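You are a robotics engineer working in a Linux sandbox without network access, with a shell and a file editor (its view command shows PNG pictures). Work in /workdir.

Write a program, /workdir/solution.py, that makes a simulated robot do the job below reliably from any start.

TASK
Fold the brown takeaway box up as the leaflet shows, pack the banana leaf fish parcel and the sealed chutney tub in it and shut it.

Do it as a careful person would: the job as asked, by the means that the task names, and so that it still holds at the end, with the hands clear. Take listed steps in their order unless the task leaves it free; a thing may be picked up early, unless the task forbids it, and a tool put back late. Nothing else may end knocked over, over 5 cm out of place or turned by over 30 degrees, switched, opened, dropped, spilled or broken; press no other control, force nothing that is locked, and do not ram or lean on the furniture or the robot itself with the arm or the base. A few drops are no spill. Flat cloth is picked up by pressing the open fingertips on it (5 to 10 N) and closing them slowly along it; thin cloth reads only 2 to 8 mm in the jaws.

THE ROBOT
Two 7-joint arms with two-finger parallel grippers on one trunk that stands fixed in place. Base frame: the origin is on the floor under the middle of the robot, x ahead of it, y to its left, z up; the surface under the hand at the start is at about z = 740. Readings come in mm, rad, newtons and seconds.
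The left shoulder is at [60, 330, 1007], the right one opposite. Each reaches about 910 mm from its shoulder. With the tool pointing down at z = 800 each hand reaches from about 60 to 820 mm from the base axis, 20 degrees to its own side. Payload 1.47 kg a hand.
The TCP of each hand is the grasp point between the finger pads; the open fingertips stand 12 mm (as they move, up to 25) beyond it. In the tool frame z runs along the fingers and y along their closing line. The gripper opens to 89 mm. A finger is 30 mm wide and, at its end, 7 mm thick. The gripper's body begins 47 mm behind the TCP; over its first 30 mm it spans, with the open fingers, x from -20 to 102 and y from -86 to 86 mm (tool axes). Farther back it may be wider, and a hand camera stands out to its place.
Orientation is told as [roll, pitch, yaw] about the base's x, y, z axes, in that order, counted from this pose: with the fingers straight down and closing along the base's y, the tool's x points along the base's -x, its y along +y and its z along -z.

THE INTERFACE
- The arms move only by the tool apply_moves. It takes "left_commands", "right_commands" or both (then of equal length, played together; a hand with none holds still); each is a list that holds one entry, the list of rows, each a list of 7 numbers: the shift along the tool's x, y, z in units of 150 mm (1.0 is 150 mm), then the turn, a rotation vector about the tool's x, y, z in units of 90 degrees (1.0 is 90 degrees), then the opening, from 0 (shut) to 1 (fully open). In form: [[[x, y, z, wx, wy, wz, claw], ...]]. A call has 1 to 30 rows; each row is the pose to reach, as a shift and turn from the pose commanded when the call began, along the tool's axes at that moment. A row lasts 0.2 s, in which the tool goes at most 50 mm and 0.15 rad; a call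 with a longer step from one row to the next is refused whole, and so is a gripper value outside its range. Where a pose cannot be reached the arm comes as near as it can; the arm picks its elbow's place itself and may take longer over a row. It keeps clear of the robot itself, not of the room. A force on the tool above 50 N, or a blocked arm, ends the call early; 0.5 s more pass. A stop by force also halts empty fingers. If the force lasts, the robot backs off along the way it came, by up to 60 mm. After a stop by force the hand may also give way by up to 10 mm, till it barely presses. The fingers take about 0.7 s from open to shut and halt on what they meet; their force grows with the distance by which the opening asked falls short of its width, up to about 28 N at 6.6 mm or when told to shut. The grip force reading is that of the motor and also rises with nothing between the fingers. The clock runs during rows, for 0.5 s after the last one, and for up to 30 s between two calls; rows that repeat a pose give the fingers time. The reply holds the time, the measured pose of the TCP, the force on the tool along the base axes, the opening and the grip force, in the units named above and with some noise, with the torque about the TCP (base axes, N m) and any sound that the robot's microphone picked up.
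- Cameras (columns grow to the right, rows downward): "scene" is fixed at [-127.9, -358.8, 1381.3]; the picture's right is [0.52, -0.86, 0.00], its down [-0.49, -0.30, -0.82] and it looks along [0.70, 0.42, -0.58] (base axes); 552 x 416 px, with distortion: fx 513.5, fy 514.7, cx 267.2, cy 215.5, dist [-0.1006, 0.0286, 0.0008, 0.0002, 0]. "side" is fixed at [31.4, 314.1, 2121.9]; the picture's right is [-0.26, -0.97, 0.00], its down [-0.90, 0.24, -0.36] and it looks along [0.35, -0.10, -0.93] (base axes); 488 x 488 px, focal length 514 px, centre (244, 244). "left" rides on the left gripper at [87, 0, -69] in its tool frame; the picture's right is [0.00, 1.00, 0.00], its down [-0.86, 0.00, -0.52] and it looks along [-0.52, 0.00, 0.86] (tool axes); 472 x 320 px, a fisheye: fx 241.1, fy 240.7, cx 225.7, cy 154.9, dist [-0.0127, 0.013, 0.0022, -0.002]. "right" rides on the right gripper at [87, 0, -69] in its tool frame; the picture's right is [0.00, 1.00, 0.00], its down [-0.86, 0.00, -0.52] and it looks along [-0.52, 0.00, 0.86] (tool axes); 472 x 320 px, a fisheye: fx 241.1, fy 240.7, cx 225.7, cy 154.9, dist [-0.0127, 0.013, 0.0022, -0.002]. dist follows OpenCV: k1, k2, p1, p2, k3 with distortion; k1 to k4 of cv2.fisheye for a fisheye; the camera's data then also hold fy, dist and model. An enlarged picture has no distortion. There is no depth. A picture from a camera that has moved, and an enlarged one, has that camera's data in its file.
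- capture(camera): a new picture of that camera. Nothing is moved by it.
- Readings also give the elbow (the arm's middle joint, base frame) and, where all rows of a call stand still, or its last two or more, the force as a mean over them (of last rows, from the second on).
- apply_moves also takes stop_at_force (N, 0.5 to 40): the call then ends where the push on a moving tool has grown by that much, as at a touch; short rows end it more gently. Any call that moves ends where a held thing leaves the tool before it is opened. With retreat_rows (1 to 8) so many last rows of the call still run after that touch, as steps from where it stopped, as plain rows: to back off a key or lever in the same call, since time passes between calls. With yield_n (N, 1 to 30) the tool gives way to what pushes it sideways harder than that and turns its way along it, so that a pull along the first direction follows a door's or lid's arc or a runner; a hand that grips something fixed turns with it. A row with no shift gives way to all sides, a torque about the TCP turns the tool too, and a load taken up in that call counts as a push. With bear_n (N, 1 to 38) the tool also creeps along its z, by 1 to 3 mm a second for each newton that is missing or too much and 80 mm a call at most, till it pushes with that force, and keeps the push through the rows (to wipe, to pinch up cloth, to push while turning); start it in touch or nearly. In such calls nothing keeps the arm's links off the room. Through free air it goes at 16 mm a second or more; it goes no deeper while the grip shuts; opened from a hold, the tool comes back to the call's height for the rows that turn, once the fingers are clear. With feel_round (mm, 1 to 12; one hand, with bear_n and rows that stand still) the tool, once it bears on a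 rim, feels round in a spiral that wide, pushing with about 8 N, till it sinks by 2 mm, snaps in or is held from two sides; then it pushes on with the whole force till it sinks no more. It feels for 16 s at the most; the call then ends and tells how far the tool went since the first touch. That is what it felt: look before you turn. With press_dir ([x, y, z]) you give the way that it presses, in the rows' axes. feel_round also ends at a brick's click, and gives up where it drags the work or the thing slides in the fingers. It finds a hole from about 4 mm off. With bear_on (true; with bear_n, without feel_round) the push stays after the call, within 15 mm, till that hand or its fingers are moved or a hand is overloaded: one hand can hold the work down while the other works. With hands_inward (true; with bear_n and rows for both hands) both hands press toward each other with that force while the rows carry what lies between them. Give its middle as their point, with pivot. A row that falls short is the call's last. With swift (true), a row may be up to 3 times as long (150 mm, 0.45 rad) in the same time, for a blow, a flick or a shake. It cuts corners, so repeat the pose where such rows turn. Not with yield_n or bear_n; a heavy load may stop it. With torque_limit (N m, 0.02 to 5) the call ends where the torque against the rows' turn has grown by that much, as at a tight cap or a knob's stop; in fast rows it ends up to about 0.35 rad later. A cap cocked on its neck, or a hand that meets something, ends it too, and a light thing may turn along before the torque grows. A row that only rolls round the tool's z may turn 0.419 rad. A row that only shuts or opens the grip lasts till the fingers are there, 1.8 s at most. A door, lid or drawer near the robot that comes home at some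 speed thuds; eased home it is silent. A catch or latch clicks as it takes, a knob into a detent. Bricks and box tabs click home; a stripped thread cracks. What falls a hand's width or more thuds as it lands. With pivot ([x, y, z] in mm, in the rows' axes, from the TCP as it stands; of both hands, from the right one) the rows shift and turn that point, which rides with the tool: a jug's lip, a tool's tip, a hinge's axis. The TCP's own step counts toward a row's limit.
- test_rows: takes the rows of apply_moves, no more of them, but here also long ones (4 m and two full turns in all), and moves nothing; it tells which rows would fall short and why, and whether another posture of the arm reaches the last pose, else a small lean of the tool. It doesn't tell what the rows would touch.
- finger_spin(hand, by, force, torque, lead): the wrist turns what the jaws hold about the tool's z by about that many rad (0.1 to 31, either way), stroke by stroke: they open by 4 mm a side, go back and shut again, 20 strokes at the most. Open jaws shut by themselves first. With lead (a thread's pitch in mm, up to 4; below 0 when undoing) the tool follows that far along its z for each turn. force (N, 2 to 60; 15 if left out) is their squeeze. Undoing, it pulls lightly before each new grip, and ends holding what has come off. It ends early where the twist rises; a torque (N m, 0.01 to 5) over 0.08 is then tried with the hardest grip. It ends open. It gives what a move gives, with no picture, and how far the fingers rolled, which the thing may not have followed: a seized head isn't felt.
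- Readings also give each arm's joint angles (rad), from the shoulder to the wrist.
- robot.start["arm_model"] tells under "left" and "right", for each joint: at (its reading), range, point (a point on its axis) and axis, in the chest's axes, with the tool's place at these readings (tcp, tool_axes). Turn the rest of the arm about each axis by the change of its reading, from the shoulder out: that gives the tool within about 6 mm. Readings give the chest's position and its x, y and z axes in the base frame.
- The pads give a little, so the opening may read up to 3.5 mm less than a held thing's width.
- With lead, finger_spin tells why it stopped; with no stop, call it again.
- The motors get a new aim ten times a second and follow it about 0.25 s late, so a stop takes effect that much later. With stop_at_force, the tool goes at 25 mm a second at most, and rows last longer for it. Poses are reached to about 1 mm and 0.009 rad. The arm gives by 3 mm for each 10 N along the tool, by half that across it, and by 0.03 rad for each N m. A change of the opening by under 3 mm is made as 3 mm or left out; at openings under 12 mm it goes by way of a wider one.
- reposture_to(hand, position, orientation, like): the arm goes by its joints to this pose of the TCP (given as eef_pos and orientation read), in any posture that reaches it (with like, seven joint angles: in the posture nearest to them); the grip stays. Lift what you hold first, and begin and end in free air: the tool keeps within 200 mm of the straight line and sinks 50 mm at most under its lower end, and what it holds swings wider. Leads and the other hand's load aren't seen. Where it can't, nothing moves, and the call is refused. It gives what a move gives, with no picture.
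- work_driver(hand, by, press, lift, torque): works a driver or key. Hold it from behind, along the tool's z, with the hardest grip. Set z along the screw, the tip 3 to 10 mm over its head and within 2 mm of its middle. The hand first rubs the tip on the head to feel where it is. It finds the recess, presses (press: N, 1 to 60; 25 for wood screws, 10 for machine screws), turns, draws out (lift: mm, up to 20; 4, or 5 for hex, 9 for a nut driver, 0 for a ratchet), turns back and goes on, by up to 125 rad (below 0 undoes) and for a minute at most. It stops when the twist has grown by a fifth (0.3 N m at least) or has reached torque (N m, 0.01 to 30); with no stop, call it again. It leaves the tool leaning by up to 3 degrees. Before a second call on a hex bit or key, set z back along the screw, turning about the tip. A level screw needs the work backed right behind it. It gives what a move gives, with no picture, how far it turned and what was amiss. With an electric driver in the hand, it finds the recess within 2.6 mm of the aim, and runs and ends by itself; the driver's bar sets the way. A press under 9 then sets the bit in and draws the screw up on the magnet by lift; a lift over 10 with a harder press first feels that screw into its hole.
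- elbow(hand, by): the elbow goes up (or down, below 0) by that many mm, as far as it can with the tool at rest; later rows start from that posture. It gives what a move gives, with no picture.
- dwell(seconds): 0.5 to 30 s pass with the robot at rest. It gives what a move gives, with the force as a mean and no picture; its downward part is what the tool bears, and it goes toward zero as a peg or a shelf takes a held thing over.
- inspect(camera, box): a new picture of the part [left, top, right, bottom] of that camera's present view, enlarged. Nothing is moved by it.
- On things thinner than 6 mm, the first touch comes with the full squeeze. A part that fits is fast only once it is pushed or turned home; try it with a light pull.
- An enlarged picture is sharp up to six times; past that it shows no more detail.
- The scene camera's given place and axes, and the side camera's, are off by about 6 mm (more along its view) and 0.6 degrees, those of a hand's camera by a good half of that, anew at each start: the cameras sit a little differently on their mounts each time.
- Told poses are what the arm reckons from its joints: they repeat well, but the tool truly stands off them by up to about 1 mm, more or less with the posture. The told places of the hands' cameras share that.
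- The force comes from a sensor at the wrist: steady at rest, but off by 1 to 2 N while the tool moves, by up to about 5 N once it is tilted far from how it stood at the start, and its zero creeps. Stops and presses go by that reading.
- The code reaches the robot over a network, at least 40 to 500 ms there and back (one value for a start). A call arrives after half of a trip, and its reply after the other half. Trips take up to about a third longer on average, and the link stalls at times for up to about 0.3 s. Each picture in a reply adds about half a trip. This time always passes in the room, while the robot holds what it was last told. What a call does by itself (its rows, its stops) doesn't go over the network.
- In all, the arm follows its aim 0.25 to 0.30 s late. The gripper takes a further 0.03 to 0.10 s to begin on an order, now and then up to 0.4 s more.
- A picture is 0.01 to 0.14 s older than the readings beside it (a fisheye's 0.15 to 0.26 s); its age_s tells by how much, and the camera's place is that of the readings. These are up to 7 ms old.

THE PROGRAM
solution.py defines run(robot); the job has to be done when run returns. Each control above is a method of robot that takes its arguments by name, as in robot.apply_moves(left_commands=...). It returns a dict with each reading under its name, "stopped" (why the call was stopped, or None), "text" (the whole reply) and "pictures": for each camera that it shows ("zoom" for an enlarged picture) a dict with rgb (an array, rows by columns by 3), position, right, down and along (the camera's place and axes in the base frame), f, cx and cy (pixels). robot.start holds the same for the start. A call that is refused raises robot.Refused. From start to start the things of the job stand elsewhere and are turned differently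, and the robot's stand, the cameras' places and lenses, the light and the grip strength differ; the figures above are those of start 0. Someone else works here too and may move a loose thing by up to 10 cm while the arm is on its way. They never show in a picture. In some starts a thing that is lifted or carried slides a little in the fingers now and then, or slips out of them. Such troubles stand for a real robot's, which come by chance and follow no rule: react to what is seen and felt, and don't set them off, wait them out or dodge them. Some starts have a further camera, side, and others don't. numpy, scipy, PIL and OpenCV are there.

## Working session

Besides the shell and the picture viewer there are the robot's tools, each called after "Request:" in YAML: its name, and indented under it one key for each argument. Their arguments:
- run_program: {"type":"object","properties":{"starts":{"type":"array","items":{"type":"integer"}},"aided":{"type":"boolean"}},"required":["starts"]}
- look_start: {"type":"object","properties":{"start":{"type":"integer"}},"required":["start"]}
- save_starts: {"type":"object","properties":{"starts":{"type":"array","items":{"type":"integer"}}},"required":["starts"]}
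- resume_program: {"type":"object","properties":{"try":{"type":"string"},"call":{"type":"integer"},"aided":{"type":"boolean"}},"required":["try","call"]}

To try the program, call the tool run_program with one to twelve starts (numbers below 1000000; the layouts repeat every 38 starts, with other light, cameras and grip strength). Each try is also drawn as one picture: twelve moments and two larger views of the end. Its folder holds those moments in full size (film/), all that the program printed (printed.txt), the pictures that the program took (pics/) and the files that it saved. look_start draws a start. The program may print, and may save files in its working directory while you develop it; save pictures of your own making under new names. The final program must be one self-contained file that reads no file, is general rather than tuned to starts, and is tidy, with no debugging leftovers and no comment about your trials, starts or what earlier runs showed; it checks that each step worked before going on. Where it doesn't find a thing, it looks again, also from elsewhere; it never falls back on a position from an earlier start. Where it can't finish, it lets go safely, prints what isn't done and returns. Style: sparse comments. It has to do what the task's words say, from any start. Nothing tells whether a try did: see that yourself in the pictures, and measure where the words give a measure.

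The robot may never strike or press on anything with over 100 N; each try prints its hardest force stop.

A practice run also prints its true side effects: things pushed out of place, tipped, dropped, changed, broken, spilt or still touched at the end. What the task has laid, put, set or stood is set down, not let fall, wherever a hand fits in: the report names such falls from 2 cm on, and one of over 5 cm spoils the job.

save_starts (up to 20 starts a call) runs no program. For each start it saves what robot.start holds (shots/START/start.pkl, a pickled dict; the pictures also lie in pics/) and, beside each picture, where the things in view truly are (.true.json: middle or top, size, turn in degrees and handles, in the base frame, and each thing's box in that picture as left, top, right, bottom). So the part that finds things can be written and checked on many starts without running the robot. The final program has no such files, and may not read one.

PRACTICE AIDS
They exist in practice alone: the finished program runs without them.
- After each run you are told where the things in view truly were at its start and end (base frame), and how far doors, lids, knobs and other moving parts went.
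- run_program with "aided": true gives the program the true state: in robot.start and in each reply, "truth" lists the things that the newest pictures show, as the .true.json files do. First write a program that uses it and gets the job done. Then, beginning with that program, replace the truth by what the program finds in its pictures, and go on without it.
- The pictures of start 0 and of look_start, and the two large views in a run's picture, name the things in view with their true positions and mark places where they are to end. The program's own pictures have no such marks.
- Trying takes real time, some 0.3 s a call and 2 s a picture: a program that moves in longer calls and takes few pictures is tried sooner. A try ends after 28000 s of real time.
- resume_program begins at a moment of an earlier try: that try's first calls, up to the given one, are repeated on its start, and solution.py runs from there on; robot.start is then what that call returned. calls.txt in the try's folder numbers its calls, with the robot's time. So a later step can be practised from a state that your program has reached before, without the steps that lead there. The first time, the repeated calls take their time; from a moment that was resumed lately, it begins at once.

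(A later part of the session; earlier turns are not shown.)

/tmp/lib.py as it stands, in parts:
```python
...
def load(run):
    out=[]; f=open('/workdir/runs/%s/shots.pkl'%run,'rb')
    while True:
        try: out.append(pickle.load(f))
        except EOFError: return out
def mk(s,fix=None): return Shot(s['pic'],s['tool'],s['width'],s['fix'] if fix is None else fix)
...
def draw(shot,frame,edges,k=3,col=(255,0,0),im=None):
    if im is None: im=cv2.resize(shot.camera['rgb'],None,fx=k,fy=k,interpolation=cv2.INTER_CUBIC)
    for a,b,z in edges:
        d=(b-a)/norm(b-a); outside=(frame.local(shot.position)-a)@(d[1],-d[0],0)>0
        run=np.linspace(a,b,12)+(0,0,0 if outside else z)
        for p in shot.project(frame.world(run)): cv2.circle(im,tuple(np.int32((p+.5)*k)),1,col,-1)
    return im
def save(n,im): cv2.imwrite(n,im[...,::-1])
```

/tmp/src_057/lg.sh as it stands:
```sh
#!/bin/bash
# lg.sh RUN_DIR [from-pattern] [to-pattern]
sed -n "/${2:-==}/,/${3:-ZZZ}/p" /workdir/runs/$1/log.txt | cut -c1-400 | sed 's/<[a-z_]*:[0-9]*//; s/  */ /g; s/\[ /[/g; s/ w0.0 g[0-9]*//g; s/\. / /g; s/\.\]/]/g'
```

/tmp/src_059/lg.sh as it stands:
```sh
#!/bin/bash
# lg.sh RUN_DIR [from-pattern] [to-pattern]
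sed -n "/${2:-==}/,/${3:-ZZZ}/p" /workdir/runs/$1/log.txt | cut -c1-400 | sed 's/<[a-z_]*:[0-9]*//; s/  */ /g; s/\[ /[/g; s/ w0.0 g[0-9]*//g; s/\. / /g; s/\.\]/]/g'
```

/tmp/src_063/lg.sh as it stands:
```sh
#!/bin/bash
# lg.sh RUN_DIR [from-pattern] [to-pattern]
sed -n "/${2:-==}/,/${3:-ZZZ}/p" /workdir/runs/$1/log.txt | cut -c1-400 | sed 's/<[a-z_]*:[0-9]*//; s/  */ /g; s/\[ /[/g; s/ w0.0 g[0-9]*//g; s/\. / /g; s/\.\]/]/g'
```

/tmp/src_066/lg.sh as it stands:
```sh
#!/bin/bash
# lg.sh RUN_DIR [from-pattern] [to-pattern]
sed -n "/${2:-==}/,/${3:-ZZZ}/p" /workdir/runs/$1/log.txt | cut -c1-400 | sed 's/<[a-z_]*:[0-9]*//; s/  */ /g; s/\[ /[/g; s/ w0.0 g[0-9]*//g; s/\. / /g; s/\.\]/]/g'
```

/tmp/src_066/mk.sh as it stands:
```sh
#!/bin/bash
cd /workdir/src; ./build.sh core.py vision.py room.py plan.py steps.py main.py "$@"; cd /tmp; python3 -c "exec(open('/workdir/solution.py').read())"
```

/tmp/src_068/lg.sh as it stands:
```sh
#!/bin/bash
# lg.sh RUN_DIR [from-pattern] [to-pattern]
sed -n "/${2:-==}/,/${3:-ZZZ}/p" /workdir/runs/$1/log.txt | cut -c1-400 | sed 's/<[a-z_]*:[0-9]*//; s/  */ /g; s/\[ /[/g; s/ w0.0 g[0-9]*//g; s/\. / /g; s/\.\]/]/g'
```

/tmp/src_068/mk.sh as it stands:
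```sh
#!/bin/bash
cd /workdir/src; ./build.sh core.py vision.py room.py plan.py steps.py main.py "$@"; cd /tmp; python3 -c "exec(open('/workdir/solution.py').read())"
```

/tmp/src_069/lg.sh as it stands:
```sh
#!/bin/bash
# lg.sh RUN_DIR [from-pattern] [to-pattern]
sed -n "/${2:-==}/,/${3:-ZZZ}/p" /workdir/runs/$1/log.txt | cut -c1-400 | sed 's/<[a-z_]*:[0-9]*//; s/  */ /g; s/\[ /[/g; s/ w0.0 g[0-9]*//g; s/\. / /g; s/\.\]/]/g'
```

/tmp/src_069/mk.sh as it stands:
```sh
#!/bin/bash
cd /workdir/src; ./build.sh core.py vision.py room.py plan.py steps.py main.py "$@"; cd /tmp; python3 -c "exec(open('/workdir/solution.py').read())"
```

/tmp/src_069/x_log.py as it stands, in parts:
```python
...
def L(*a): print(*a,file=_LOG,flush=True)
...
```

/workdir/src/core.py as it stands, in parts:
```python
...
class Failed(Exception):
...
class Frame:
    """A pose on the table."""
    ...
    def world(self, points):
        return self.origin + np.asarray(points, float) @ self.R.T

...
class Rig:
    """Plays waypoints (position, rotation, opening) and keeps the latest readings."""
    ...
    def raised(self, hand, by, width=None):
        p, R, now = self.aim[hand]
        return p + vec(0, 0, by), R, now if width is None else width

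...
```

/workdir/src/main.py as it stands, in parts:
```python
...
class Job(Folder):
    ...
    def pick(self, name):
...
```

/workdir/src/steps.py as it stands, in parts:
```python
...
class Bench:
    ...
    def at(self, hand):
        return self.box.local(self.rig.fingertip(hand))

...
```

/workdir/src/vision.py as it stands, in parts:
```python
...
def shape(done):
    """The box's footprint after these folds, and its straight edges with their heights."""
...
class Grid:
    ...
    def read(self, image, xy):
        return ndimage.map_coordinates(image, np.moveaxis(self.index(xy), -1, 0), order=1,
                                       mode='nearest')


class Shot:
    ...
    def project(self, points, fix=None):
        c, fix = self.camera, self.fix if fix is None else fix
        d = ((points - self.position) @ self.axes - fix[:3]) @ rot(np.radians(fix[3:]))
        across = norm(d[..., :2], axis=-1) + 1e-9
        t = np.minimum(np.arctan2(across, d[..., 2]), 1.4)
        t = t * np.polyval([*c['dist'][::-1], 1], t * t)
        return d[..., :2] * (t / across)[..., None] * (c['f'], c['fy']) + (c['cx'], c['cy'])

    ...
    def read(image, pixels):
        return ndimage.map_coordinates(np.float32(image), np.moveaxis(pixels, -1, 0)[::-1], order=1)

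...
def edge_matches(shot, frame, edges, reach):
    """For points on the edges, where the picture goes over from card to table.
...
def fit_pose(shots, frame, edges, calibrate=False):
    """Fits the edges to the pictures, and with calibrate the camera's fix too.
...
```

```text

start 3068: the program ran to its end; ended at 926 s after 356 calls; force stops 0; side effects: none; picture: runs/073_start3068/film.png
truly, at the start (base frame, mm): brown takeaway box middle [394.0, 131.0, 741.0], turned -92.0 degrees; banana leaf fish parcel middle [328.0, -192.0, 758.0], turned 137.0 degrees; brown takeaway box inside top [396.0, 131.0, 743.0], turned -92.0 degrees; sealed chutney tub middle [393.0, -122.0, 760.0], turned 137.0 degrees; yellow napkin middle [611.0, -459.0, 746.0], its own corners [[537.0, -458.0, 741.0], [434.0, -554.0, 742.0], [621.0, -397.0, 742.0], [805.0, -393.0, 749.0]], 54% lying open; brown takeaway box left side middle [398.0, 255.0, 741.0], turned to 0.0 degrees (shut 90.0, open 0.0); brown takeaway box left back ear middle [509.0, 252.0, 741.0], turned to 0.0 degrees (shut 90.0, open 0.0); brown takeaway box left front ear middle [286.0, 259.0, 741.0], turned to -0.0 degrees (shut 90.0, open 0.0); small steel tray middle [352.0, -166.0, 746.0], turned 137.0 degrees; brown takeaway box right lid wing middle [611.0, 10.0, 741.0], turned to 0.0 degrees (shut 90.0, open 0.0); brown takeaway box back wall middle [506.0, 128.0, 741.0], turned to -0.0 degrees (shut 90.0, open 0.0); brown takeaway box front wall middle [282.0, 135.0, 741.0], turned to -0.0 degrees (shut 90.0, open 0.0); brown takeaway box right back ear middle [501.0, 4.0, 741.0], turned to 0.0 degrees (shut 90.0, open 0.0); brown takeaway box wall top middle [254.0, 136.0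, 741.0], turned to -0.0 degrees (shut 90.0, open 0.0); brown takeaway box inner wall middle [226.0, 137.0, 741.0], turned to -0.0 degrees (shut 90.0, open 0.0); brown takeaway box left lid wing middle [619.0, 238.0, 741.0], turned to 0.0 degrees (shut 90.0, open 0.0)
truly, at the end (base frame, mm): brown takeaway box middle [403.0, 69.0, 741.0], turned -82.0 degrees; banana leaf fish parcel middle [404.0, 105.0, 757.0], turned 98.0 degrees; brown takeaway box inside top [405.0, 69.0, 743.0], turned -82.0 degrees; sealed chutney tub middle [414.0, 26.0, 759.0], turned 137.0 degrees; brown takeaway box left side middle [390.0, 168.0, 767.0], turned to 89.3 degrees (shut 90.0, open 0.0); brown takeaway box left lid wing middle [394.0, 163.0, 772.0], turned to 92.7 degrees (shut 90.0, open 0.0); brown takeaway box left front ear middle [311.0, 128.0, 767.0], turned to 89.6 degrees (shut 90.0, open 0.0); small steel tray middle [352.0, -166.0, 746.0], turned 137.0 degrees; brown takeaway box left back ear middle [476.0, 151.0, 767.0], turned to 89.4 degrees (shut 90.0, open 0.0); brown takeaway box wall top middle [320.0, 58.0, 792.0], turned to 86.5 degrees (shut 90.0, open 0.0); brown takeaway box lid middle [410.0, 70.0, 792.0], turned to 92.5 degrees (shut 90.0, open 0.0)
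truly, parts that move: brown takeaway box left side turns from 90 (shut) to 0 (open) degrees: 0 at the start, 0 to 145.3 on the way, 89.3 at the end; brown takeaway box left back ear turns from 90 (shut) to 0 (open) degrees: 0 at the start, -25.5 to 144.7 on the way, 89.4 at the end; brown takeaway box left front ear turns from 90 (shut) to 0 (open) degrees: -0 at the start, -25.5 to 143.9 on the way, 89.6 at the end; brown takeaway box right lid wing turns from 90 (shut) to 0 (open) degrees: 0 at the start, 0 to 156.2 on the way, 92.4 at the end; brown takeaway box back wall turns from 90 (shut) to 0 (open) degrees: -0 at the start, -0.8 to 90.5 on the way, 87.5 at the end; brown takeaway box front wall turns from 90 (shut) to 0 (open) degrees: -0 at the start, -0 to 90.8 on the way, 89.4 at the end; brown takeaway box right back ear turns from 90 (shut) to 0 (open) degrees: 0 at the start, -27.9 to 142.9 on the way, 89.4 at the end; brown takeaway box wall top turns from 90 (shut) to 0 (open) degrees: -0 at the start, -0.4 to 98.4 on the way, 86.5 at the end
front roll: the wall slipped off

start 3041: the program ran to its end; ended at 913 s after 324 calls; force stops 0; side effects: none; picture: runs/073_start3041/film.png
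truly, at the start (base frame, mm): brown takeaway box middle [475.0, 178.0, 741.0], turned -89.0 degrees; banana leaf fish parcel middle [357.0, -147.0, 758.0], turned 82.0 degrees; brown takeaway box inside top [477.0, 178.0, 743.0], turned -89.0 degrees; sealed chutney tub middle [452.0, -161.0, 760.0], turned 82.0 degrees; brown takeaway box left side middle [472.0, 302.0, 741.0], turned to 0.0 degrees (shut 90.0, open 0.0); brown takeaway box left front ear middle [360.0, 299.0, 741.0], turned to -0.0 degrees (shut 90.0, open 0.0); brown takeaway box left back ear middle [584.0, 304.0, 741.0], turned to 0.0 degrees (shut 90.0, open 0.0); brown takeaway box front wall middle [363.0, 175.0, 741.0], turned to -0.0 degrees (shut 90.0, open 0.0); brown takeaway box back wall middle [587.0, 180.0, 741.0], turned to -0.0 degrees (shut 90.0, open 0.0); brown takeaway box wall top middle [335.0, 175.0, 741.0], turned to -0.0 degrees (shut 90.0, open 0.0); brown takeaway box inner wall middle [307.0, 174.0, 741.0], turned to -0.0 degrees (shut 90.0, open 0.0); small steel tray middle [392.0, -152.0, 746.0], turned 82.0 degrees; brown takeaway box right side middle [478.0, 53.0, 741.0], turned to 0.0 degrees (shut 90.0, open 0.0); brown takeaway box left lid wing middle [694.0, 296.0, 741.0], turned to 0.0 degrees (shut 90.0, open 0.0); brown takeaway box right front ear middle [365.0, 51.0, 741.0], turned to -0.0 degrees (shut 90.0, open 0.0); brown takeaway box lid middle [693.0, 182.0, 741.0], turned to 0.0 degrees (shut 90.0, open 0.0)
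truly, at the end (base frame, mm): brown takeaway box middle [403.0, 60.0, 741.0], turned -82.0 degrees; banana leaf fish parcel middle [400.0, 98.0, 757.0], turned 98.0 degrees; brown takeaway box inside top [404.0, 61.0, 743.0], turned -82.0 degrees; sealed chutney tub middle [414.0, 18.0, 759.0], turned 82.0 degrees; brown takeaway box left side middle [388.0, 159.0, 767.0], turned to 89.6 degrees (shut 90.0, open 0.0); brown takeaway box left lid wing middle [393.0, 153.0, 772.0], turned to 93.6 degrees (shut 90.0, open 0.0); brown takeaway box left front ear middle [310.0, 117.0, 767.0], turned to 89.6 degrees (shut 90.0, open 0.0); small steel tray middle [392.0, -152.0, 746.0], turned 82.0 degrees; brown takeaway box left back ear middle [475.0, 143.0, 767.0], turned to 89.4 degrees (shut 90.0, open 0.0); brown takeaway box wall top middle [320.0, 48.0, 792.0], turned to 86.1 degrees (shut 90.0, open 0.0)
truly, parts that move: brown takeaway box left side turns from 90 (shut) to 0 (open) degrees: 0 at the start, 0 to 145.4 on the way, 89.6 at the end; brown takeaway box left front ear turns from 90 (shut) to 0 (open) degrees: -0 at the start, -25.8 to 146 on the way, 89.6 at the end; brown takeaway box left back ear turns from 90 (shut) to 0 (open) degrees: 0 at the start, -25.7 to 146.1 on the way, 89.4 at the end; brown takeaway box front wall turns from 90 (shut) to 0 (open) degrees: -0 at the start, -0 to 90.7 on the way, 89.4 at the end; brown takeaway box back wall turns from 90 (shut) to 0 (open) degrees: -0 at the start, -1 to 90.5 on the way, 87.5 at the end; brown takeaway box wall top turns from 90 (shut) to 0 (open) degrees: -0 at the start, -0 to 98.4 on the way, 86.1 at the end; brown takeaway box inner wall turns from 90 (shut) to 0 (open) degrees: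 -0 at the start, -0 to 110 on the way, 93 at the end; brown takeaway box right side turns from 90 (shut) to 0 (open) degrees: 0 at the start, 0 to 146.5 on the way, 89.2 at the end

start 3062: the program ran to its end; ended at 960 s after 353 calls; force stops 0; side effects: none; picture: runs/073_start3062/film.png
truly, at the start (base frame, mm): brown takeaway box middle [522.0, 165.0, 741.0], turned -87.0 degrees; banana leaf fish parcel middle [359.0, -66.0, 758.0], turned 22.0 degrees; brown takeaway box inside top [524.0, 165.0, 743.0], turned -87.0 degrees; sealed chutney tub middle [395.0, -155.0, 760.0], turned 22.0 degrees; brown takeaway box left front ear middle [403.0, 283.0, 741.0], turned to -0.0 degrees (shut 90.0, open 0.0); brown takeaway box left side middle [516.0, 289.0, 741.0], turned to 0.0 degrees (shut 90.0, open 0.0); small steel tray middle [372.0, -100.0, 746.0], turned 22.0 degrees; brown takeaway box front wall middle [411.0, 159.0, 741.0], turned to -0.0 degrees (shut 90.0, open 0.0); brown takeaway box wall top middle [382.0, 157.0, 741.0], turned to -0.0 degrees (shut 90.0, open 0.0); brown takeaway box inner wall middle [354.0, 156.0, 741.0], turned to -0.0 degrees (shut 90.0, open 0.0); brown takeaway box right front ear middle [417.0, 35.0, 741.0], turned to -0.0 degrees (shut 90.0, open 0.0); brown takeaway box left back ear middle [627.0, 295.0, 741.0], turned to 0.0 degrees (shut 90.0, open 0.0); brown takeaway box right side middle [529.0, 41.0, 741.0], turned to 0.0 degrees (shut 90.0, open 0.0); brown takeaway box back wall middle [634.0, 171.0, 741.0], turned to -0.0 degrees (shut 90.0, open 0.0); brown takeaway box right back ear middle [640.0, 47.0, 741.0], turned to 0.0 degrees (shut 90.0, open 0.0); brown takeaway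 box left lid wing middle [737.0, 290.0, 741.0], turned to 0.0 degrees (shut 90.0, open 0.0)
truly, at the end (base frame, mm): brown takeaway box middle [394.0, 139.0, 741.0], turned -74.0 degrees; banana leaf fish parcel middle [393.0, 178.0, 757.0], turned 106.0 degrees; brown takeaway box inside top [396.0, 140.0, 743.0], turned -74.0 degrees; sealed chutney tub middle [411.0, 98.0, 759.0], turned 23.0 degrees; brown takeaway box left lid wing middle [373.0, 230.0, 772.0], turned to 92.8 degrees (shut 90.0, open 0.0); brown takeaway box left side middle [367.0, 235.0, 767.0], turned to 89.2 degrees (shut 90.0, open 0.0); brown takeaway box left front ear middle [295.0, 184.0, 767.0], turned to 89.6 degrees (shut 90.0, open 0.0); brown takeaway box left back ear middle [455.0, 231.0, 767.0], turned to 89.5 degrees (shut 90.0, open 0.0); brown takeaway box wall top middle [314.0, 117.0, 792.0], turned to 86.2 degrees (shut 90.0, open 0.0); brown takeaway box lid middle [401.0, 141.0, 792.0], turned to 92.4 degrees (shut 90.0, open 0.0); brown takeaway box lid flap middle [322.0, 119.0, 771.0], turned to 87.2 degrees (shut 90.0, open 0.0); brown takeaway box inner wall middle [318.0, 118.0, 767.0], turned to 93.0 degrees (shut 90.0, open 0.0); brown takeaway box front wall middle [311.0, 116.0, 767.0], turned to 89.4 degrees (shut 90.0, open 0.0); brown takeaway box back wall middle [479.0, 163.0, 767.0], turned to 87.5 degrees (shut 90.0, open 0.0)
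truly, parts that move: brown takeaway box left front ear turns from 90 (shut) to 0 (open) degrees: -0 at the start, -27.9 to 147.1 on the way, 89.6 at the end; brown takeaway box left side turns from 90 (shut) to 0 (open) degrees: 0 at the start, 0 to 146.6 on the way, 89.2 at the end; brown takeaway box front wall turns from 90 (shut) to 0 (open) degrees: -0 at the start, -0 to 90.6 on the way, 89.4 at the end; brown takeaway box wall top turns from 90 (shut) to 0 (open) degrees: -0 at the start, -0 to 98.3 on the way, 86.2 at the end; brown takeaway box inner wall turns from 90 (shut) to 0 (open) degrees: -0 at the start, -0 to 109.3 on the way, 93 at the end; brown takeaway box right front ear turns from 90 (shut) to 0 (open) degrees: -0 at the start, -26.7 to 145.4 on the way, 89.6 at the end; brown takeaway box left back ear turns from 90 (shut) to 0 (open) degrees: 0 at the start, -27.9 to 142 on the way, 89.5 at the end; brown takeaway box right side turns from 90 (shut) to 0 (open) degrees: 0 at the start, 0 to 145.8 on the way, 89.2 at the end
```

```bash
cd /workdir; mkdir -p /tmp/src_073; cp src/*.py /tmp/src_073/; for r in runs/073_*; do echo -n "${r#*start} "; src/lg.sh $(basename $r) '== front roll' '== front wall' | grep -E 'roll_front|wait' | grep -o 'R\[[^]]*\] F\[[^]]*\]' | sed -n '1,6p' | sed 's/R\[[0-9.]* /[/; s/F\[[-0-9.]* /F[/' | tr '\n' ' '; echo; done; src/lg.sh 073_start3068 '== front roll' '== front wall' | sed 's/ el .*//' | grep -E 'roll_front|wait|fit|BIAS|touch' | cut -c1-130; grep -c '!!' runs/073*/log.txt | tr '\n' ' '; grep -h '!!' runs/07[23]*/log.txt | cut -c1-110 | sed 's/[0-9.]\+/#/g' | sort | uniq -c | sort -rn | head
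```

```text
3009 [-205.6 0.2] F[-11 5.2] [-202 24.5] F[-6.9 0.5] [-192 48.4] F[-6.3 1.5] [-191.5 49.4] F[-4.8 0.8] [-215.8 3.6] F[0.2 0.7] [-134.9 75.5] F[-3.3 1.5] 
3041 [-207.4 0 ] F[-13.3 7.6] [-203.9 22.6] F[-6.7 0.1] [-193.9 48 ] F[-5.6 0.7] [-193.7 48.3] F[-5.3 0.9] [-216.4 2.3] F[0.3 -0.2] [-136.6 74.9] F[-3.3 2.4] 
3047 [-207.6 0.4] F[-15.7 6.6] [-203.6 22.8] F[-7.3 0.5] [-193.4 48 ] F[-5.8 0.4] [-193.3 48.2] F[-5.6 0.6] [-215.7 2.7] F[-0 0.1] [-137 74.5] F[-3.8 2.4] 
3049 [-207.2 0.3] F[-12.1 6.4] [-203.6 24.2] F[-6.6 0.9] [-193.5 49.2] F[-5.4 1.1] [-193.3 49.3] F[-5.1 1.3] [-215.9 3.6] F[0.2 0.6] [-136.8 75.2] F[-3.4 2.5] 
3051 [-208.1 0.3] F[-12.2 7 ] [-204.7 24 ] F[-4.5 -0.3] [-194.7 48.1] F[-5.3 0.8] [-194.4 48.2] F[-5.1 0.9] [-217.2 2.6] F[0.6 -0.1] [-137 75 ] F[-2.8 1.6] 
3053 [-208.5 0.2] F[-17.3 10.2] [-205.1 23.6] F[-7.5 1 ] [-194.8 48.7] F[-5.4 0.8] [-194.5 49.1] F[-5.3 1 ] [-215.5 3.8] F[0.3 0.2] [-136.9 74.7] F[-3.5 2.2] 
3056 [-208.4 -0.1] F[-14.6 6.7] [-204.5 24.5] F[-6.2 -0.1] [-194.5 48.9] F[-5.1 0.2] [-194.3 49.2] F[-5 0.4] [-215.9 3.1] F[0.8 0.1] [-137.2 75.1] F[-2.9 1.7] 
3058 [-207.3 0 ] F[-13.8 8 ] [-203.2 23.6] F[-7.4 0.3] [-193.1 48.9] F[-5.4 0.4] [-192.8 49.2] F[-5.3 0.7] [-215.8 2.6] F[0.2 -0.4] [-136.8 74.4] F[-3.7 2 ] 
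3060 [-205.8 -0.1] F[-9.1 5.4] [-202.5 24.4] F[-5.8 -0.1] [-192.2 48.7] F[-5 0.1] [-191.9 48.9] F[-4.8 0.3] [-217.7 3.2] F[-0 -0.1] [-135.8 74.9] F[-3.5 1.6] 
3062 [-208.6 0.4] F[-15.1 5.7] [-204.6 25.2] F[-6.4 1 ] [-194.4 49.6] F[-4.9 0.9] [-194.3 49.8] F[-4.8 1 ] [-215.9 3.8] F[0.2 0.3] [-137.7 75.7] F[-3.4 2.8] 
3068 [-206.5 0.2] F[-8.7 3 ] [-202.9 25.3] F[-5.8 0 ] [-190.4 50.8] F[-0.8 -0.3] [-190.4 50.9] F[-0.5 -0.4] [-217.5 3.3] F[-0.7 0.1] [-134.9 74.5] F[-0.8 -0.8] 
3070 [-207.5 0.1] F[-14.2 6.2] [-204 24.4] F[-6.3 0.6] [-193.7 48.5] F[-6.5 1.3] [-193.4 48.6] F[-6.1 1.4] [-216.4 3.4] F[-0.2 0.3] [-137.6 74.7] F[-3.7 1.9] 
 295 touch_down:830 L[-35.6 50 2.2] F[0.3 -0.6 28 ] R[14.4 -217.8 0.1] F[2.8 -1.6 3.7] 
 BIAS right 0.8
 297 roll_front:1001 L[-35.6 50.1 2.2] F[0.4 -0.2 27.7] R[15.1 -206.5 0.2] F[2.4 -8.7 3 ] 
 299 roll_front:1006 L[-35.7 50.2 2.2] F[0.4 -0.1 27.6] R[15.1 -202.9 25.3] F[1.3 -5.8 0 ] 
 301 roll_front:1008 L[-35.7 50.3 2.2] F[0.3 -0.2 27.8] R[14.9 -190.4 50.8] F[0.8 -0.8 -0.3] 
 305 wait L[-35.7 50.3 2.2] F[0.4 -0.2 27.8] R[14.9 -190.4 50.9] F[1 -0.5 -0.4]
 307 roll_front:1010 L[-35.7 50.3 2.2] F[0.4 -0.2 27.7] R[14.7 -217.5 3.3] F[1 -0.7 0.1] 
 312 roll_front:1011 L[-35.7 50.2 2.2] F[-0.7 -0 28.2] R[14.5 -134.9 74.5] F[1 -0.8 -0.8] 
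 315 roll_front:1015 L[-35.7 50.2 2.2] F[-0.5 0.2 27.9] R[14.8 -74.3 85.3] F[1 -0.5 -0.6] 
 316 roll_front:1015 L[-35.7 50.2 2.2] F[-0.6 -0 28.2] R[14.9 -58.6 65.2] F[0.6 -0.7 0.1] 
 318 roll_front:1015 L[-35.7 50.2 2.2] F[-0.5 -0 28.1] R[14.8 -43.9 43.1] F[0.7 -0.9 -0.4] 
 319 roll_front:1015 L[-35.7 50.2 2.2] F[-0.5 -0 28.3] R[14.2 -41.1 25.3] F[0.6 -0.7 -0.1] 
 320 roll_front:1015 L[-35.6 50.2 2.2] F[-0.5 0.2 27.7] R[14.6 -51.3 14.6] F[0.8 -0.5 -0.1] 
 327 wait L[-35.6 50.2 2.2] F[-0.5 0.1 27.8] R[14.6 -51 14.8] F[0.8 -0.5 -0.1]
 328 roll_front:1019 L[-35.6 50.2 2.2] F[-0.6 0.3 27.5] R[59.9 -96.5 104.4] F[1 -0.8 -0.5] 
 fit #10 [438.6 131.4 -90.3] sup 52 moved [-0 -0.2 0.1] err [0.6 -0.6 0.3] LBE=85 LFE=84 LS=86 RBE=84 RFE=84 RS=87 
 364 touch_down:830 L[-35.5 50.2 2.3] F[-0.4 -0.3 26.3] R[14.2 -216.1 0.1] F[2.9 -0.8 4.8] 
 BIAS right 0.9
 366 roll_front:1001 L[-35.5 50.3 2.3] F[-0.4 0.3 25.7] R[14.9 -206.4 0 ] F[3.1 -12.7 6 ] 
 368 roll_front:1006 L[-35.5 50.7 2.3] F[-0.2 0.8 25.6] R[15.6 -202.8 24.1] F[0.9 -7.7 0.4] 
 370 roll_front:1008 L[-35.5 50.8 2.3] F[-0.4 0.7 25.7] R[15.3 -192.4 49.4] F[0.8 -5.4 0.1] 
 375 wait L[-35.5 50.8 2.3] F[-0.2 1 25.5] R[15.3 -192.3 49.5] F[1.2 -5.4 0.4]
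 376 roll_front:1010 L[-35.4 51 2.3] F[-0.3 1 25.5] R[14.8 -216.5 3.4] F[1.1 -0.7 0 ] 
 381 roll_front:1011 L[-35.4 51.1 2.3] F[-0.4 1.3 25.4] R[13.8 -135.9 75.1] F[1.5 -4.2 2 ] 
 384 roll_front:1015 L[-35.4 51.1 2.3] F[-0.3 1.2 25.4] R[15.1 -75 85.2] F[0.9 -3.6 0.4] 
 386 roll_front:1015 L[-35.4 51.1 2.3] F[-0.2 1.2 25.3] R[14.8 -58.7 65.8] F[1.2 -3.6 3.1] 
 387 roll_front:1015 L[-35.4 51.1 2.3] F[-0.3 1.5 25.1] R[12.2 -43.7 51.2] F[1.1 -5.6 13.1] 
 388 roll_front:1015 L[-35.4 51.1 2.3] F[-0.4 1.2 25.2] R[14.1 -37 30.2] F[0.6 0.9 5.8] 
 390 roll_front:1015 L[-35.4 51.1 2.3] F[-0.2 1.1 25.4] R[14.9 -46.2 18 ] F[-0.2 3 2.7] 
 396 wait L[-35.4 51 2.3] F[-0.3 1 25.5] R[14.9 -46.7 17.8] F[0.3 2.1 3 ]
 399 roll_front:1019 L[-35.4 51 2.3] F[-0.2 0.9 25.7] R[59.8 -94.6 104.8] F[1.3 -0.6 -0.4] 
 fit #11 [438.5 130.8 -90 ] sup 34 moved [-0.1 -0.7 0.3] err [-0.5 -1.2 0.6] FW=51 IW=31 LBE=84 LFE=84 LS=86 RBE=84 RFE=85 RS=87 W
runs/073_start3009/log.txt:2 runs/073_start3041/log.txt:2 runs/073_start3047/log.txt:1 runs/073_start3049/log.txt:1 runs/073_start3051/log.txt:3 runs/073_start3053/log.txt:2 runs/073_start3056/log.txt:3 runs/073_start3058/log.txt:2 runs/073_start3060/log.txt:1 runs/073_start3062/log.txt:2 runs/073_start3068/log.txt:2 runs/073_start3070/log.txt:3      25     !! ['stopped in row # (right hand): the held thing left the tool; the commanded pose is now the measured o
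     24     !! ['heard: click, click']
      3     !! ['right hand out of reach, approached as far as the arm can: row # (row #: the arm is stretched; short 
      2     !! ['right hand out of reach, approached as far as the arm can: row # (row #: the arm is stretched; shor
```

```bash
cd /workdir; python3 - <<'E'
import glob,re,numpy as np
for r in sorted(glob.glob('runs/0[567]*_*/log.txt')):
    prev=''
    for l in open(r):
        if l.startswith('=='): prev=l.strip(); first=True
        m=re.search(r'fit #(\d+) \[([^\]]*)\] sup (\d+) moved \[([^\]]*)\]',l)
        if m and int(m[1])>4 and int(m[3])>=19:
            v=np.array(m[4].split(),float)
            if (np.abs(v[:2]).max()>7 or abs(v[2])>3) and r>'runs/059': print(r[5:-8],prev,m[1],m[3],v)
E
cat > src/x_drop.py <<'E'


_move1=Rig.move; _D={}
def _move(self,hand,wps,**k):
    j=_J['job']; name=j.load
    if name and name not in _D and hand=='right':
        seed=int(abs(self.robot.start['left_eef_pos'][0]*10)+abs(self.robot.start['right_eef_pos'][1]*10))
        phase=(seed if name=='tub' else seed//6)%6
        n=_J[name]=_J.get(name,-1)+1
        want={0:0,1:1,2:1,3:2,4:3,5:3}[phase]
        if n==want:
            _D[name]=1
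            part={0:len(wps),1:2,2:4,3:len(wps),4:3,5:len(wps)}[phase]
            _move1(self,hand,wps[:part],**k); w=self.aim[hand][2]
            L('  DROP',name,phase,j.at('right'))
            _move1(self,hand,[self.raised(hand,0,v) for v in (62,62,62,w,w,w)])
            raise Failed('injected slip')
    return _move1(self,hand,wps,**k)
Rig.move=_move
MAXFAIL=7
E
src/mk.sh x_log.py x_drop.py
```

```text
063_start58 == first side t=0.0 5 54 [ 8.5 -1.2  0.6]
063_start62 == front wall t=376.2 12 40 [17.8  2.2  1.2]
073_start3047 == right wing t=569.9 16 19 [-10.1  -7.9   1.9]
073_start3070 == right wing t=585.3 17 22 [-10.8  -4.9   1.8]
```

```bash
cd /workdir; for r in runs/07[23]_*; do echo "${r#*start} $(src/lg.sh $(basename $r) '== back wall' '== parcel' | grep -E ' fit ' | sed 's/ fit #[0-9]* \[[^]]*\] sup /s/; s/ moved / /; s/ err.*//' | tr '\n' '|')"; done; src/lg.sh 073_start3047 '== left wing' '== parcel' | cut -c1-170;  src/lg.sh 063_start62 '== front wall' '== flap' | cut -c1-170
```

```text
1984 s72 [0.5 -1.5 0.1]|s47 [-0.2 0.8 -0.2]|s46 [0.4 -0.6 0.2]|s31 [0.7 0.5 -0.5]|s29 [0.3 -0.3 0.5]|s38 [0.3 -1.9 -0.2]|
1998 s66 [1.3 1.9 -0.1]|s40 [1.5 0.3 -0.3]|s33 [-1.1 -0.3 0.1]|s30 [-0 -0 0]|s19 [0.4 -0.3 0.5]|s37 [0.1 -0.6 0.1]|
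2012 s70 [-3.7 3.4 -0.5]|s47 [2.2 -2.1 0.4]|s33 [-0.2 -0.4 0.1]|s31 [0.3 0.3 0.1]|s14 [-0.6 -0.6 0.3]|s0 [0 0 0]|s22 [-1.3 0.2 -0.2]|s38 [-1.7 -0.5 0.1]|
3002 s76 [0.5 1 0.2]|s47 [1.1 0.1 -0.1]|s36 [-0.5 -0.2 0 ]|s31 [0.1 -0.1 -0.1]|s21 [0 -0.2 0.5]|s38 [0.9 0.7 0.1]|
3005 s73 [1 0.1 0 ]|s47 [0 0.1 -0.3]|s33 [-0.8 -0.6 0.3]|s31 [0.1 0.3 -0 ]|s21 [-0.1 -1 0.6]|s38 [2 -0.6 -0.3]|
3009 s85 [1.2 0.4 0.2]|s47 [0.5 0.2 -0.3]|s33 [-0.1 -0.4 0.2]|s30 [-0.3 0.3 -0.1]|s30 [0.2 -0.2 0 ]|
3012 s69 [2.2 1.1 0.1]|s45 [1.9 0.6 -0.2]|s33 [-0.1 -0.4 0.1]|s31 [-0.3 0.8 -0.1]|s29 [0.6 -1.3 0.8]|s38 [1.1 1.5 0 ]|
3015 s69 [1.5 3.2 -0.4]|s45 [1.1 0.5 -0.3]|s33 [-0.4 0 0.1]|s31 [0.4 -0.2 0 ]|s17 [0.2 0.3 -0 ]|s0 [0 0 0]|s22 [-1.5 0.6 -0.4]|s32 [0.4 -1.3 -0.2]|
3019 s84 [-2.2 2.6 -0.8]|s47 [2.7 -2 0.6]|s40 [-0.4 -1 0.1]|s31 [-0.2 0.1 -0.2]|s26 [-0.5 1.9 -0.9]|s38 [-2.4 0.1 0.1]|
3026 s83 [0.6 0.9 -0.4]|s47 [1.1 -0.7 0.1]|s46 [-0.2 0.1 0.1]|s31 [-0.1 0.4 -0.3]|s31 [-0 1.2 -0.8]|s38 [0.3 -0.6 -0 ]|
3027 s83 [1.4 0.7 0.2]|s45 [0.4 -0.2 -0.2]|s33 [0.3 0.1 -0 ]|s31 [0.3 -0.1 0 ]|s22 [0.7 -0.8 0.6]|s38 [0.9 1.7 -0.1]|
3035 s70 [1.6 -0.3 0.5]|s47 [-0.2 2.3 -0.7]|s33 [-0.4 -0.6 0.1]|s31 [-0.2 0.8 -0 ]|s21 [-0.1 -0.9 0.6]|s38 [0.3 -1.5 -0.3]|
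3009 s77 [0.9 1.3 0.1]|s47 [-0 1 -0.3]|s32 [-0.1 0 -0 ]|s31 [0.1 -0.2 0 ]|s14 [0.3 -0.1 0.1]|s14 [-10.8 -13.9 1.8]|s19 [-1.6 0.9 -0.3]|s36 [-0.4 -3.6 0.1]|
3041 s85 [1.8 0.1 0.1]|s47 [0.5 -0.4 -0.1]|s33 [-0.2 -0.5 0.2]|s31 [0.2 0.5 -0 ]|s28 [-0.2 -1.4 0.6]|s38 [-0.3 -0.2 0.2]|
3047 s65 [2 -0.8 0 ]|s47 [0.2 1 -0.5]|s43 [0.4 -0.4 0 ]|s31 [-0.8 0.6 -0.1]|s18 [0.2 -0.3 0.4]|s19 [-10.1 -7.9 1.9]|s37 [-0.3 -0.8 0.5]|
3049 s76 [1.6 -0.8 0.1]|s47 [0.9 0.2 -0.2]|s36 [1.1 -0.2 -0 ]|s38 [-0.5 1.6 -0.6]|s28 [0.2 -0.1 -0.1]|s38 [0.4 -1 -0.3]|
3051 s78 [1.5 1.7 0.2]|s45 [0.8 0.4 -0.5]|s33 [-0.3 0.6 0 ]|s31 [0.3 -0.2 -0.1]|s21 [0.7 -1.3 0.8]|s38 [0.3 0.7 -0 ]|
3053 s64 [1.4 1.6 -0 ]|s47 [0.1 1 -0.4]|s38 [-0.3 -0.5 0.3]|s31 [-0.5 -0.2 -0 ]|s23 [0.7 0.1 0 ]|s19 [2 -0.5 -0.3]|
3056 s77 [2 0.8 0.5]|s47 [0.3 0.6 -0.4]|s33 [0.1 -0.5 0.1]|s34 [0.1 0.5 -0.3]|s24 [0.3 0.8 -0.5]|s36 [0.4 -2.5 -0 ]|
3058 s82 [0.1 0 -0.2]|s47 [1.1 -1 -0 ]|s33 [-0.1 -1.1 0.2]|s38 [0.1 0.4 -0 ]|s31 [0.3 -0.3 0.1]|s38 [0.4 1.5 -0.1]|
3060 s74 [-0.2 -0.3 -0.3]|s47 [0.8 -0.7 -0 ]|s33 [-0.5 -0.9 0.2]|s38 [-0 0.6 -0.3]|s32 [0 -0.5 0.1]|s37 [0.1 -0.5 -0.2]|
3062 s66 [1.1 1.1 -0.2]|s47 [1.3 -0.7 -0 ]|s33 [-0.1 0.1 0 ]|s32 [-0.1 0.3 -0.1]|s14 [0.2 -0.3 0.3]|s0 [-8.9 -25 -9.2]|s28 [-1.1 -1.1 0.8]|s31 [2 1.9 -0.5]|
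3068 s78 [1.2 -0.7 -0.2]|s47 [1.1 0.1 -0.2]|s33 [-0.2 -0 -0 ]|s31 [0.3 0.1 0 ]|s14 [-0.2 -0.2 0.3]|s14 [-15.9 7.2 -2 ]|s30 [-1.3 -1.9 0.7]|s38 [-1.4 2 0.1]|
3070 s82 [1.2 1.1 0.1]|s47 [0.9 -0.5 0 ]|s42 [-0.8 -0.6 0.1]|s31 [0 0.5 -0.3]|s14 [-0.1 -0.4 0.4]|s22 [-10.8 -4.9 1.8]|s38 [0.3 -0.9 -0.6]|
== left wing t=521.1
 529 fold_panel:931 L[-158.6 232.5 70.6] F[-0.3 0.1 0.2] R[54 230.8 69 ] F[0.2 0.1 -0.1] el -9(-0.2,1.7) 25(0.3,2.2)
 532 hold:839 R[53.5 231.2 3.3] F[1.6 -1.8 4.8] 
 534 hold:846 R[53.5 231.3 3 ] F[-1.1 0.3 20.4] 
 535 hold:846 R[53.3 231.3 2.8] F[6.2 -1.3 35 ] 
 538 touch_down:830 L[-158.4 232.9 -0.3] F[-0.4 1 1.8] R[53.3 231.4 2.8] F[6.1 -1.1 35 ] 
 BIAS left 0.1
 540 bend:914 L[-151.3 231 0.5] F[-19.6 -1.9 6 ] R[53.3 231.4 2.8] F[6.3 -0.9 35 ] 
 545 bend:917 L[-160.4 232.2 9.3] F[-0.4 0.3 0.5] R[53.5 231.5 2.8] F[6.3 -1.4 35.5] 
 550 bend:922 L[-77.4 232.5 18.5] F[-2.3 0.9 3.1] R[53.4 231.5 2.8] F[5.7 -0.8 34.6] 
 558 wait L[-77.4 232.5 18 ] F[-1.5 1.4 2.7] R[53.3 231.5 2.8] F[5.8 -0.9 34.9]
 560 bend:925 L[-117.2 233 36.2] F[-0.2 0.2 0.4] R[53.3 231.5 2.8] F[5.8 -1 34.9] 
 562 bend:926 L[-117.2 232.6 95.5] F[-0 -0.1 -0.4] R[53.3 231.5 2.8] F[5.5 -0.4 34.3] 
 563 unhold:852 R[52.3 229.1 9.1] F[0.2 -0.1 -0.2] 
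 570 look:810 el -9(0.0,2.3) 69(-0.2,1.4)
 fit #15 [321.7 150.4 -78.5] sup 31 moved [-0.8 0.6 -0.1] err [-16.3 -2.6 -0.1] BW=37 FW=89 IW=93 LBE=85 LF=60 LLW=92 RBE=84 RFE=89 RS=89 WT=85 
== right wing t=569.9
 577 fold_panel:931 L[-54.6 229 70.5] F[0 0.2 0.1] R[158.9 232 70.2] F[0.2 -0 0.1] el -4(-0.1,1.9) 30(0.3,2.1)
 580 hold:839 L[-55.3 232.1 2.9] F[-0.8 -1.8 4.6] 
 581 hold:846 L[-55.3 232.2 2.5] F[-0.5 1.3 20.3] 
 583 hold:846 L[-55.3 232.6 2.2] F[-4.6 -1.8 35.2] 
 585 touch_down:830 L[-55.2 232.5 2.2] F[-4.7 -1.6 34.8] R[158.8 232.1 0.3] F[0.4 -0.2 2.4] 
 BIAS right 0.6
 588 bend:914 L[-55.2 232.5 2.2] F[-4.8 -1.4 34.8] R[151.9 231 0.5] F[19.9 -1.6 5.5] 
 593 bend:917 L[-55.3 232.7 2.2] F[-4.8 -1.7 35.2] R[160.2 231.9 9.6] F[0.4 0.1 -0.2] 
 598 bend:922 L[-55.3 232.7 2.2] F[-4.7 -1.3 34.7] R[78.2 231.9 18.8] F[1.1 1.8 2.8] 
 606 wait L[-55.2 232.7 2.2] F[-4.7 -1.4 34.8] R[78 231.8 18.5] F[1 1.8 2.4]
 608 bend:925 L[-55.2 232.7 2.2] F[-4.2 -1.8 35.2] R[117.1 232.1 35.5] F[0 0.2 -0.1] 
 609 bend:926 L[-55.1 232.6 2.2] F[-4.5 -1.6 35.2] R[117.6 231.6 96 ] F[-0.3 0.2 -0.1] 
 611 unhold:852 L[-55.7 232.1 9.5] F[-0.3 0.1 0.3] 
 618 look:810 el -11(-0.0,2.3) 70(-0.2,1.4)
 fit #16 [321.9 150.2 -78.2] sup 18 moved [0.2 -0.3 0.4] err [-16.1 -2.8 0.3] BW=37 FW=89 IW=93 LBE=85 LF=60 LLW=92 RBE=84 RFE=89 RLW=91 RS=89 WT=85 
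 fit #16 [321.9 150.1 -78.1] sup 19 moved [-10.1 -7.9 1.9] err [-16.1 -2.9 0.4] BW=37 FW=89 IW=93 LBE=85 LF=60 LLW=92 RBE=84 RFE=89 RLW=91 RS=89 WT=85 
== base down t=618.0
 624 pinch:856 L[-252.8 10.6 299.6] F[-0.2 0.2 0 ] R[15.9 -6 160.6] F[0.1 -1.3 1.8] w40.0 g0 el 109(-0.3,1.6) 100(0.6,2.4)
 625 pinch:857 R[16.2 -37.8 116.3] F[0.5 -1.3 2.7] w40.0 g0 
 627 pinch:858 R[16.2 -38.9 115.2] F[0.2 -1.6 2.3] w9.6 g28 
 631 base_down:1106 R[16.1 -80.8 31 ] F[0.1 0.1 0.3] w9.6 g28 
 634 base_down:1107 R[15.4 -82.9 16.4] F[-0.5 0.6 -0.2] w9.6 g28 
 636 unpinch:862 R[15.9 -82.8 76.7] F[0.4 0.1 -0.7] w34.6 g0 
 643 look:810 el -9(0.3,2.5) 131(-0.4,1.6)
 fit #17 [321.6 149.3 -77.6] sup 37 moved [-0.3 -0.8 0.5] err [0.6 -0.7 0.3] BW=34 IW=93 L=-1 LBE=85 LF=60 LLW=92 LS=89 RBE=84 RFE=89 RLW=91 RS=89 WT=85 
== parcel t=642.7
== front wall t=376.2
 384 hold_base:970 L[-35.2 51.1 79.3] F[-0 -0.2 -0.1] R[20.8 -93.5 115.3] F[-0.3 0.5 0.6] w85.5 g0 el 15(0.1,1.9) 4(0.2,3.1)
 386 hold:829 L[-35.3 51 3.5] F[-0.8 -1.3 3.5] 
 388 hold:834 L[-35.5 51 2.6] F[0.8 0.4 24.1] 
 389 front_wall:1026 L[-35.5 51 2.6] F[0.8 0.6 24.2] R[20.5 -93.8 45.6] F[-0.4 0.5 0.6] w85.5 g0 
 !! ['stopped in row 10 (left hand): the force on the tool passed its limit at 50 N (the readings are from after the stop); the commanded pose is now the measured one']
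 392 front_wall:1027 L[-37.5 54.1 4 ] F[-0.8 -0.2 1.9] R[20.4 -59.4 52 ] F[0.5 -0.5 0.7] w48.3 g1 
 FAILED stopped in row 10 (left hand): the force on the tool passed its limit at 50 N (the readings are from after the stop); the commanded pose is now the measured one
 395 back_off:1239 L[-37.4 54.5 4 ] F[-0.5 0.5 2.6] R[19.2 -62.1 125.4] F[-0.5 0.5 1.1] w68.4 g0 
 396 unhold:841 L[-37.2 53.8 10.1] F[-0 -0.5 -0.2] 
 398 back_off:1239 L[-37.2 53.9 80.7] F[-0.2 -0.3 -0.3] 
 406 look:802 el -10(0.1,2.2) 241(-0.6,1.9)
 fit #12 [520.4 132.8 -84.6] sup 40 moved [17.8 2.2 1.2] err [2.4 0.8 0.3] FW=51 IW=31 LBE=83 LFE=87 LS=86 RBE=84 RFE=86 RS=85 WT=57 
 413 hold_base:970 L[-34.2 49.5 78.8] F[-0.2 -0.3 0 ] R[19.6 -93.7 114.7] F[0.1 0.7 1.1] w85.5 g0 el 15(0.1,1.9) -43(-0.4,2.8)
 416 hold:829 L[-34.3 50.3 3.6] F[-0.4 -1.5 4 ] 
 418 hold:834 L[-34.4 50.2 2.6] F[0.8 2.3 23.1] 
 419 front_wall:1026 L[-34.4 50.2 2.6] F[0.8 2.2 23.3] R[20.4 -94.3 44.6] F[-0.1 0.5 0.6] w85.5 g0 
 422 front_wall:1027 L[-35.5 52.7 2.6] F[-0.2 4.1 23.5] R[20.2 -68.9 52.2] F[0.1 -1.5 -0.2] w48.9 g1 
 424 squeeze:1020 L[-35.5 52.7 2.6] F[-0.2 4.1 23.4] R[19.9 -66.3 33 ] F[0.2 -0.2 2.2] w45.9 g0 
 426 squeeze:1020 L[-35.5 52.6 2.6] F[-0.1 3.7 23.8] R[19.5 -70.4 17.2] F[-0.3 1.1 2.8] w35.1 g1 
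 428 squeeze:1020 L[-35.5 52.6 2.6] F[-0.2 3.8 23.5] R[19.1 -76.6 11 ] F[1.3 -1.8 6.5] w30.3 g3 
 429 squeeze:1020 L[-35.6 52.5 2.6] F[-0.2 4.1 23.1] R[18.9 -79.5 11.3] F[4.6 -9.7 10.8] w20.1 g23 
 431 squeeze:1020 L[-35.6 52.6 2.6] F[-0.4 4.1 23.4] R[18.9 -82.8 11.5] F[1.7 -5.2 6 ] w10.8 g28 
 433 squeeze:1020 L[-35.6 52.6 2.6] F[-0.4 3.6 23.7] R[19.1 -82.4 11.5] F[-1.1 0.4 3.6] w9.3 g25 
 434 squeeze:1020 L[-35.6 51.8 2.5] F[-0.7 2.2 24.6] R[18.9 -82.7 11.4] F[-2.2 6 0.2] w9.6 g25 
 436 squeeze:1020 L[-35.4 51.5 2.5] F[-0.2 2.1 24.8] R[19 -82.5 11.4] F[-2.2 3.7 2.7] w10.8 g27 
 438 squeeze:1020 L[-35.4 51.4 2.5] F[-0.1 1.9 24.7] R[19 -83.2 11.1] F[-2.1 0.3 1.9] w9.3 g24 
 440 front_wall:1040 L[-35.4 51.4 2.5] F[-0.2 2.4 24 ] R[20.5 -83.6 91.1] F[-0.2 -0.2 -0.2] w88.5 g0 
 442 front_wall:1042 L[-35.4 51.4 2.5] F[-0.3 1.9 24.7] R[19.9 -81.1 59.2] F[-0 -0.4 0.3] 
 !! ['heard: click, click']
 445 front_wall:1043 L[-35.4 51.4 2.5] F[-0.1 2.6 23.9] R[19.1 -79.4 53.4] F[4.4 -4.9 15.7] 
 446 front_wall:1044 L[-35.4 51.4 2.5] F[-0.2 1.8 24.7] R[20.6 -80.6 71 ] F[-0 -0.2 0.6] 
 447 unhold:841 L[-35.5 51 9.5] F[-0 -0.5 0 ] 
 453 look:802 el -13(0.0,2.2) 185(-0.5,1.7)
 fit #13 [521.4 131.1 -83.7] sup 67 moved [1 -1.7 0.9] err [1.4 -1.9 0.5] FW=89 IW=97 LBE=83 LFE=89 LS=89 RBE=84 RFE=89 RS=88 WT=82 
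== flap t=453.1
```

```bash
cd /workdir; cat > /tmp/v9.py <<'E'
exec(open('/tmp/lib.py').read())
def one(run,pick):
    S=load(run); i=[k for k,s in enumerate(S) if pick(s)][0]; s=S[i]; sh=mk(s); box=Frame(*s['box']); _,E=shape(s['done'])
    f,sup=fit_pose([sh],box,E)
    im=draw(sh,f,E,k=1.6)
    p,found,n,al=edge_matches(sh,f,E,3); miss=((sh.project(f.world(p))-found)*n).sum(1)
    for q,m in zip(found,miss): cv2.circle(im,tuple(np.int32((q+.5)*1.6)),2,(0,255,0) if abs(m)<1.2 else (0,0,255),-1)
    print(run,i,sup); return im
w=lambda s:'right wing' in s['done']
save('/tmp/a.png',np.vstack([np.hstack([one('073_start3070',w),one('073_start3062',w)]),np.hstack([one('072_start3015',w),one('073_start3053',lambda s:'base down' in s['done'])])]))
E
python3 /tmp/v9.py
```

```text
073_start3070 17 14.0
073_start3062 17 14.0
072_start3015 17 17.0
073_start3053 18 19.0
```

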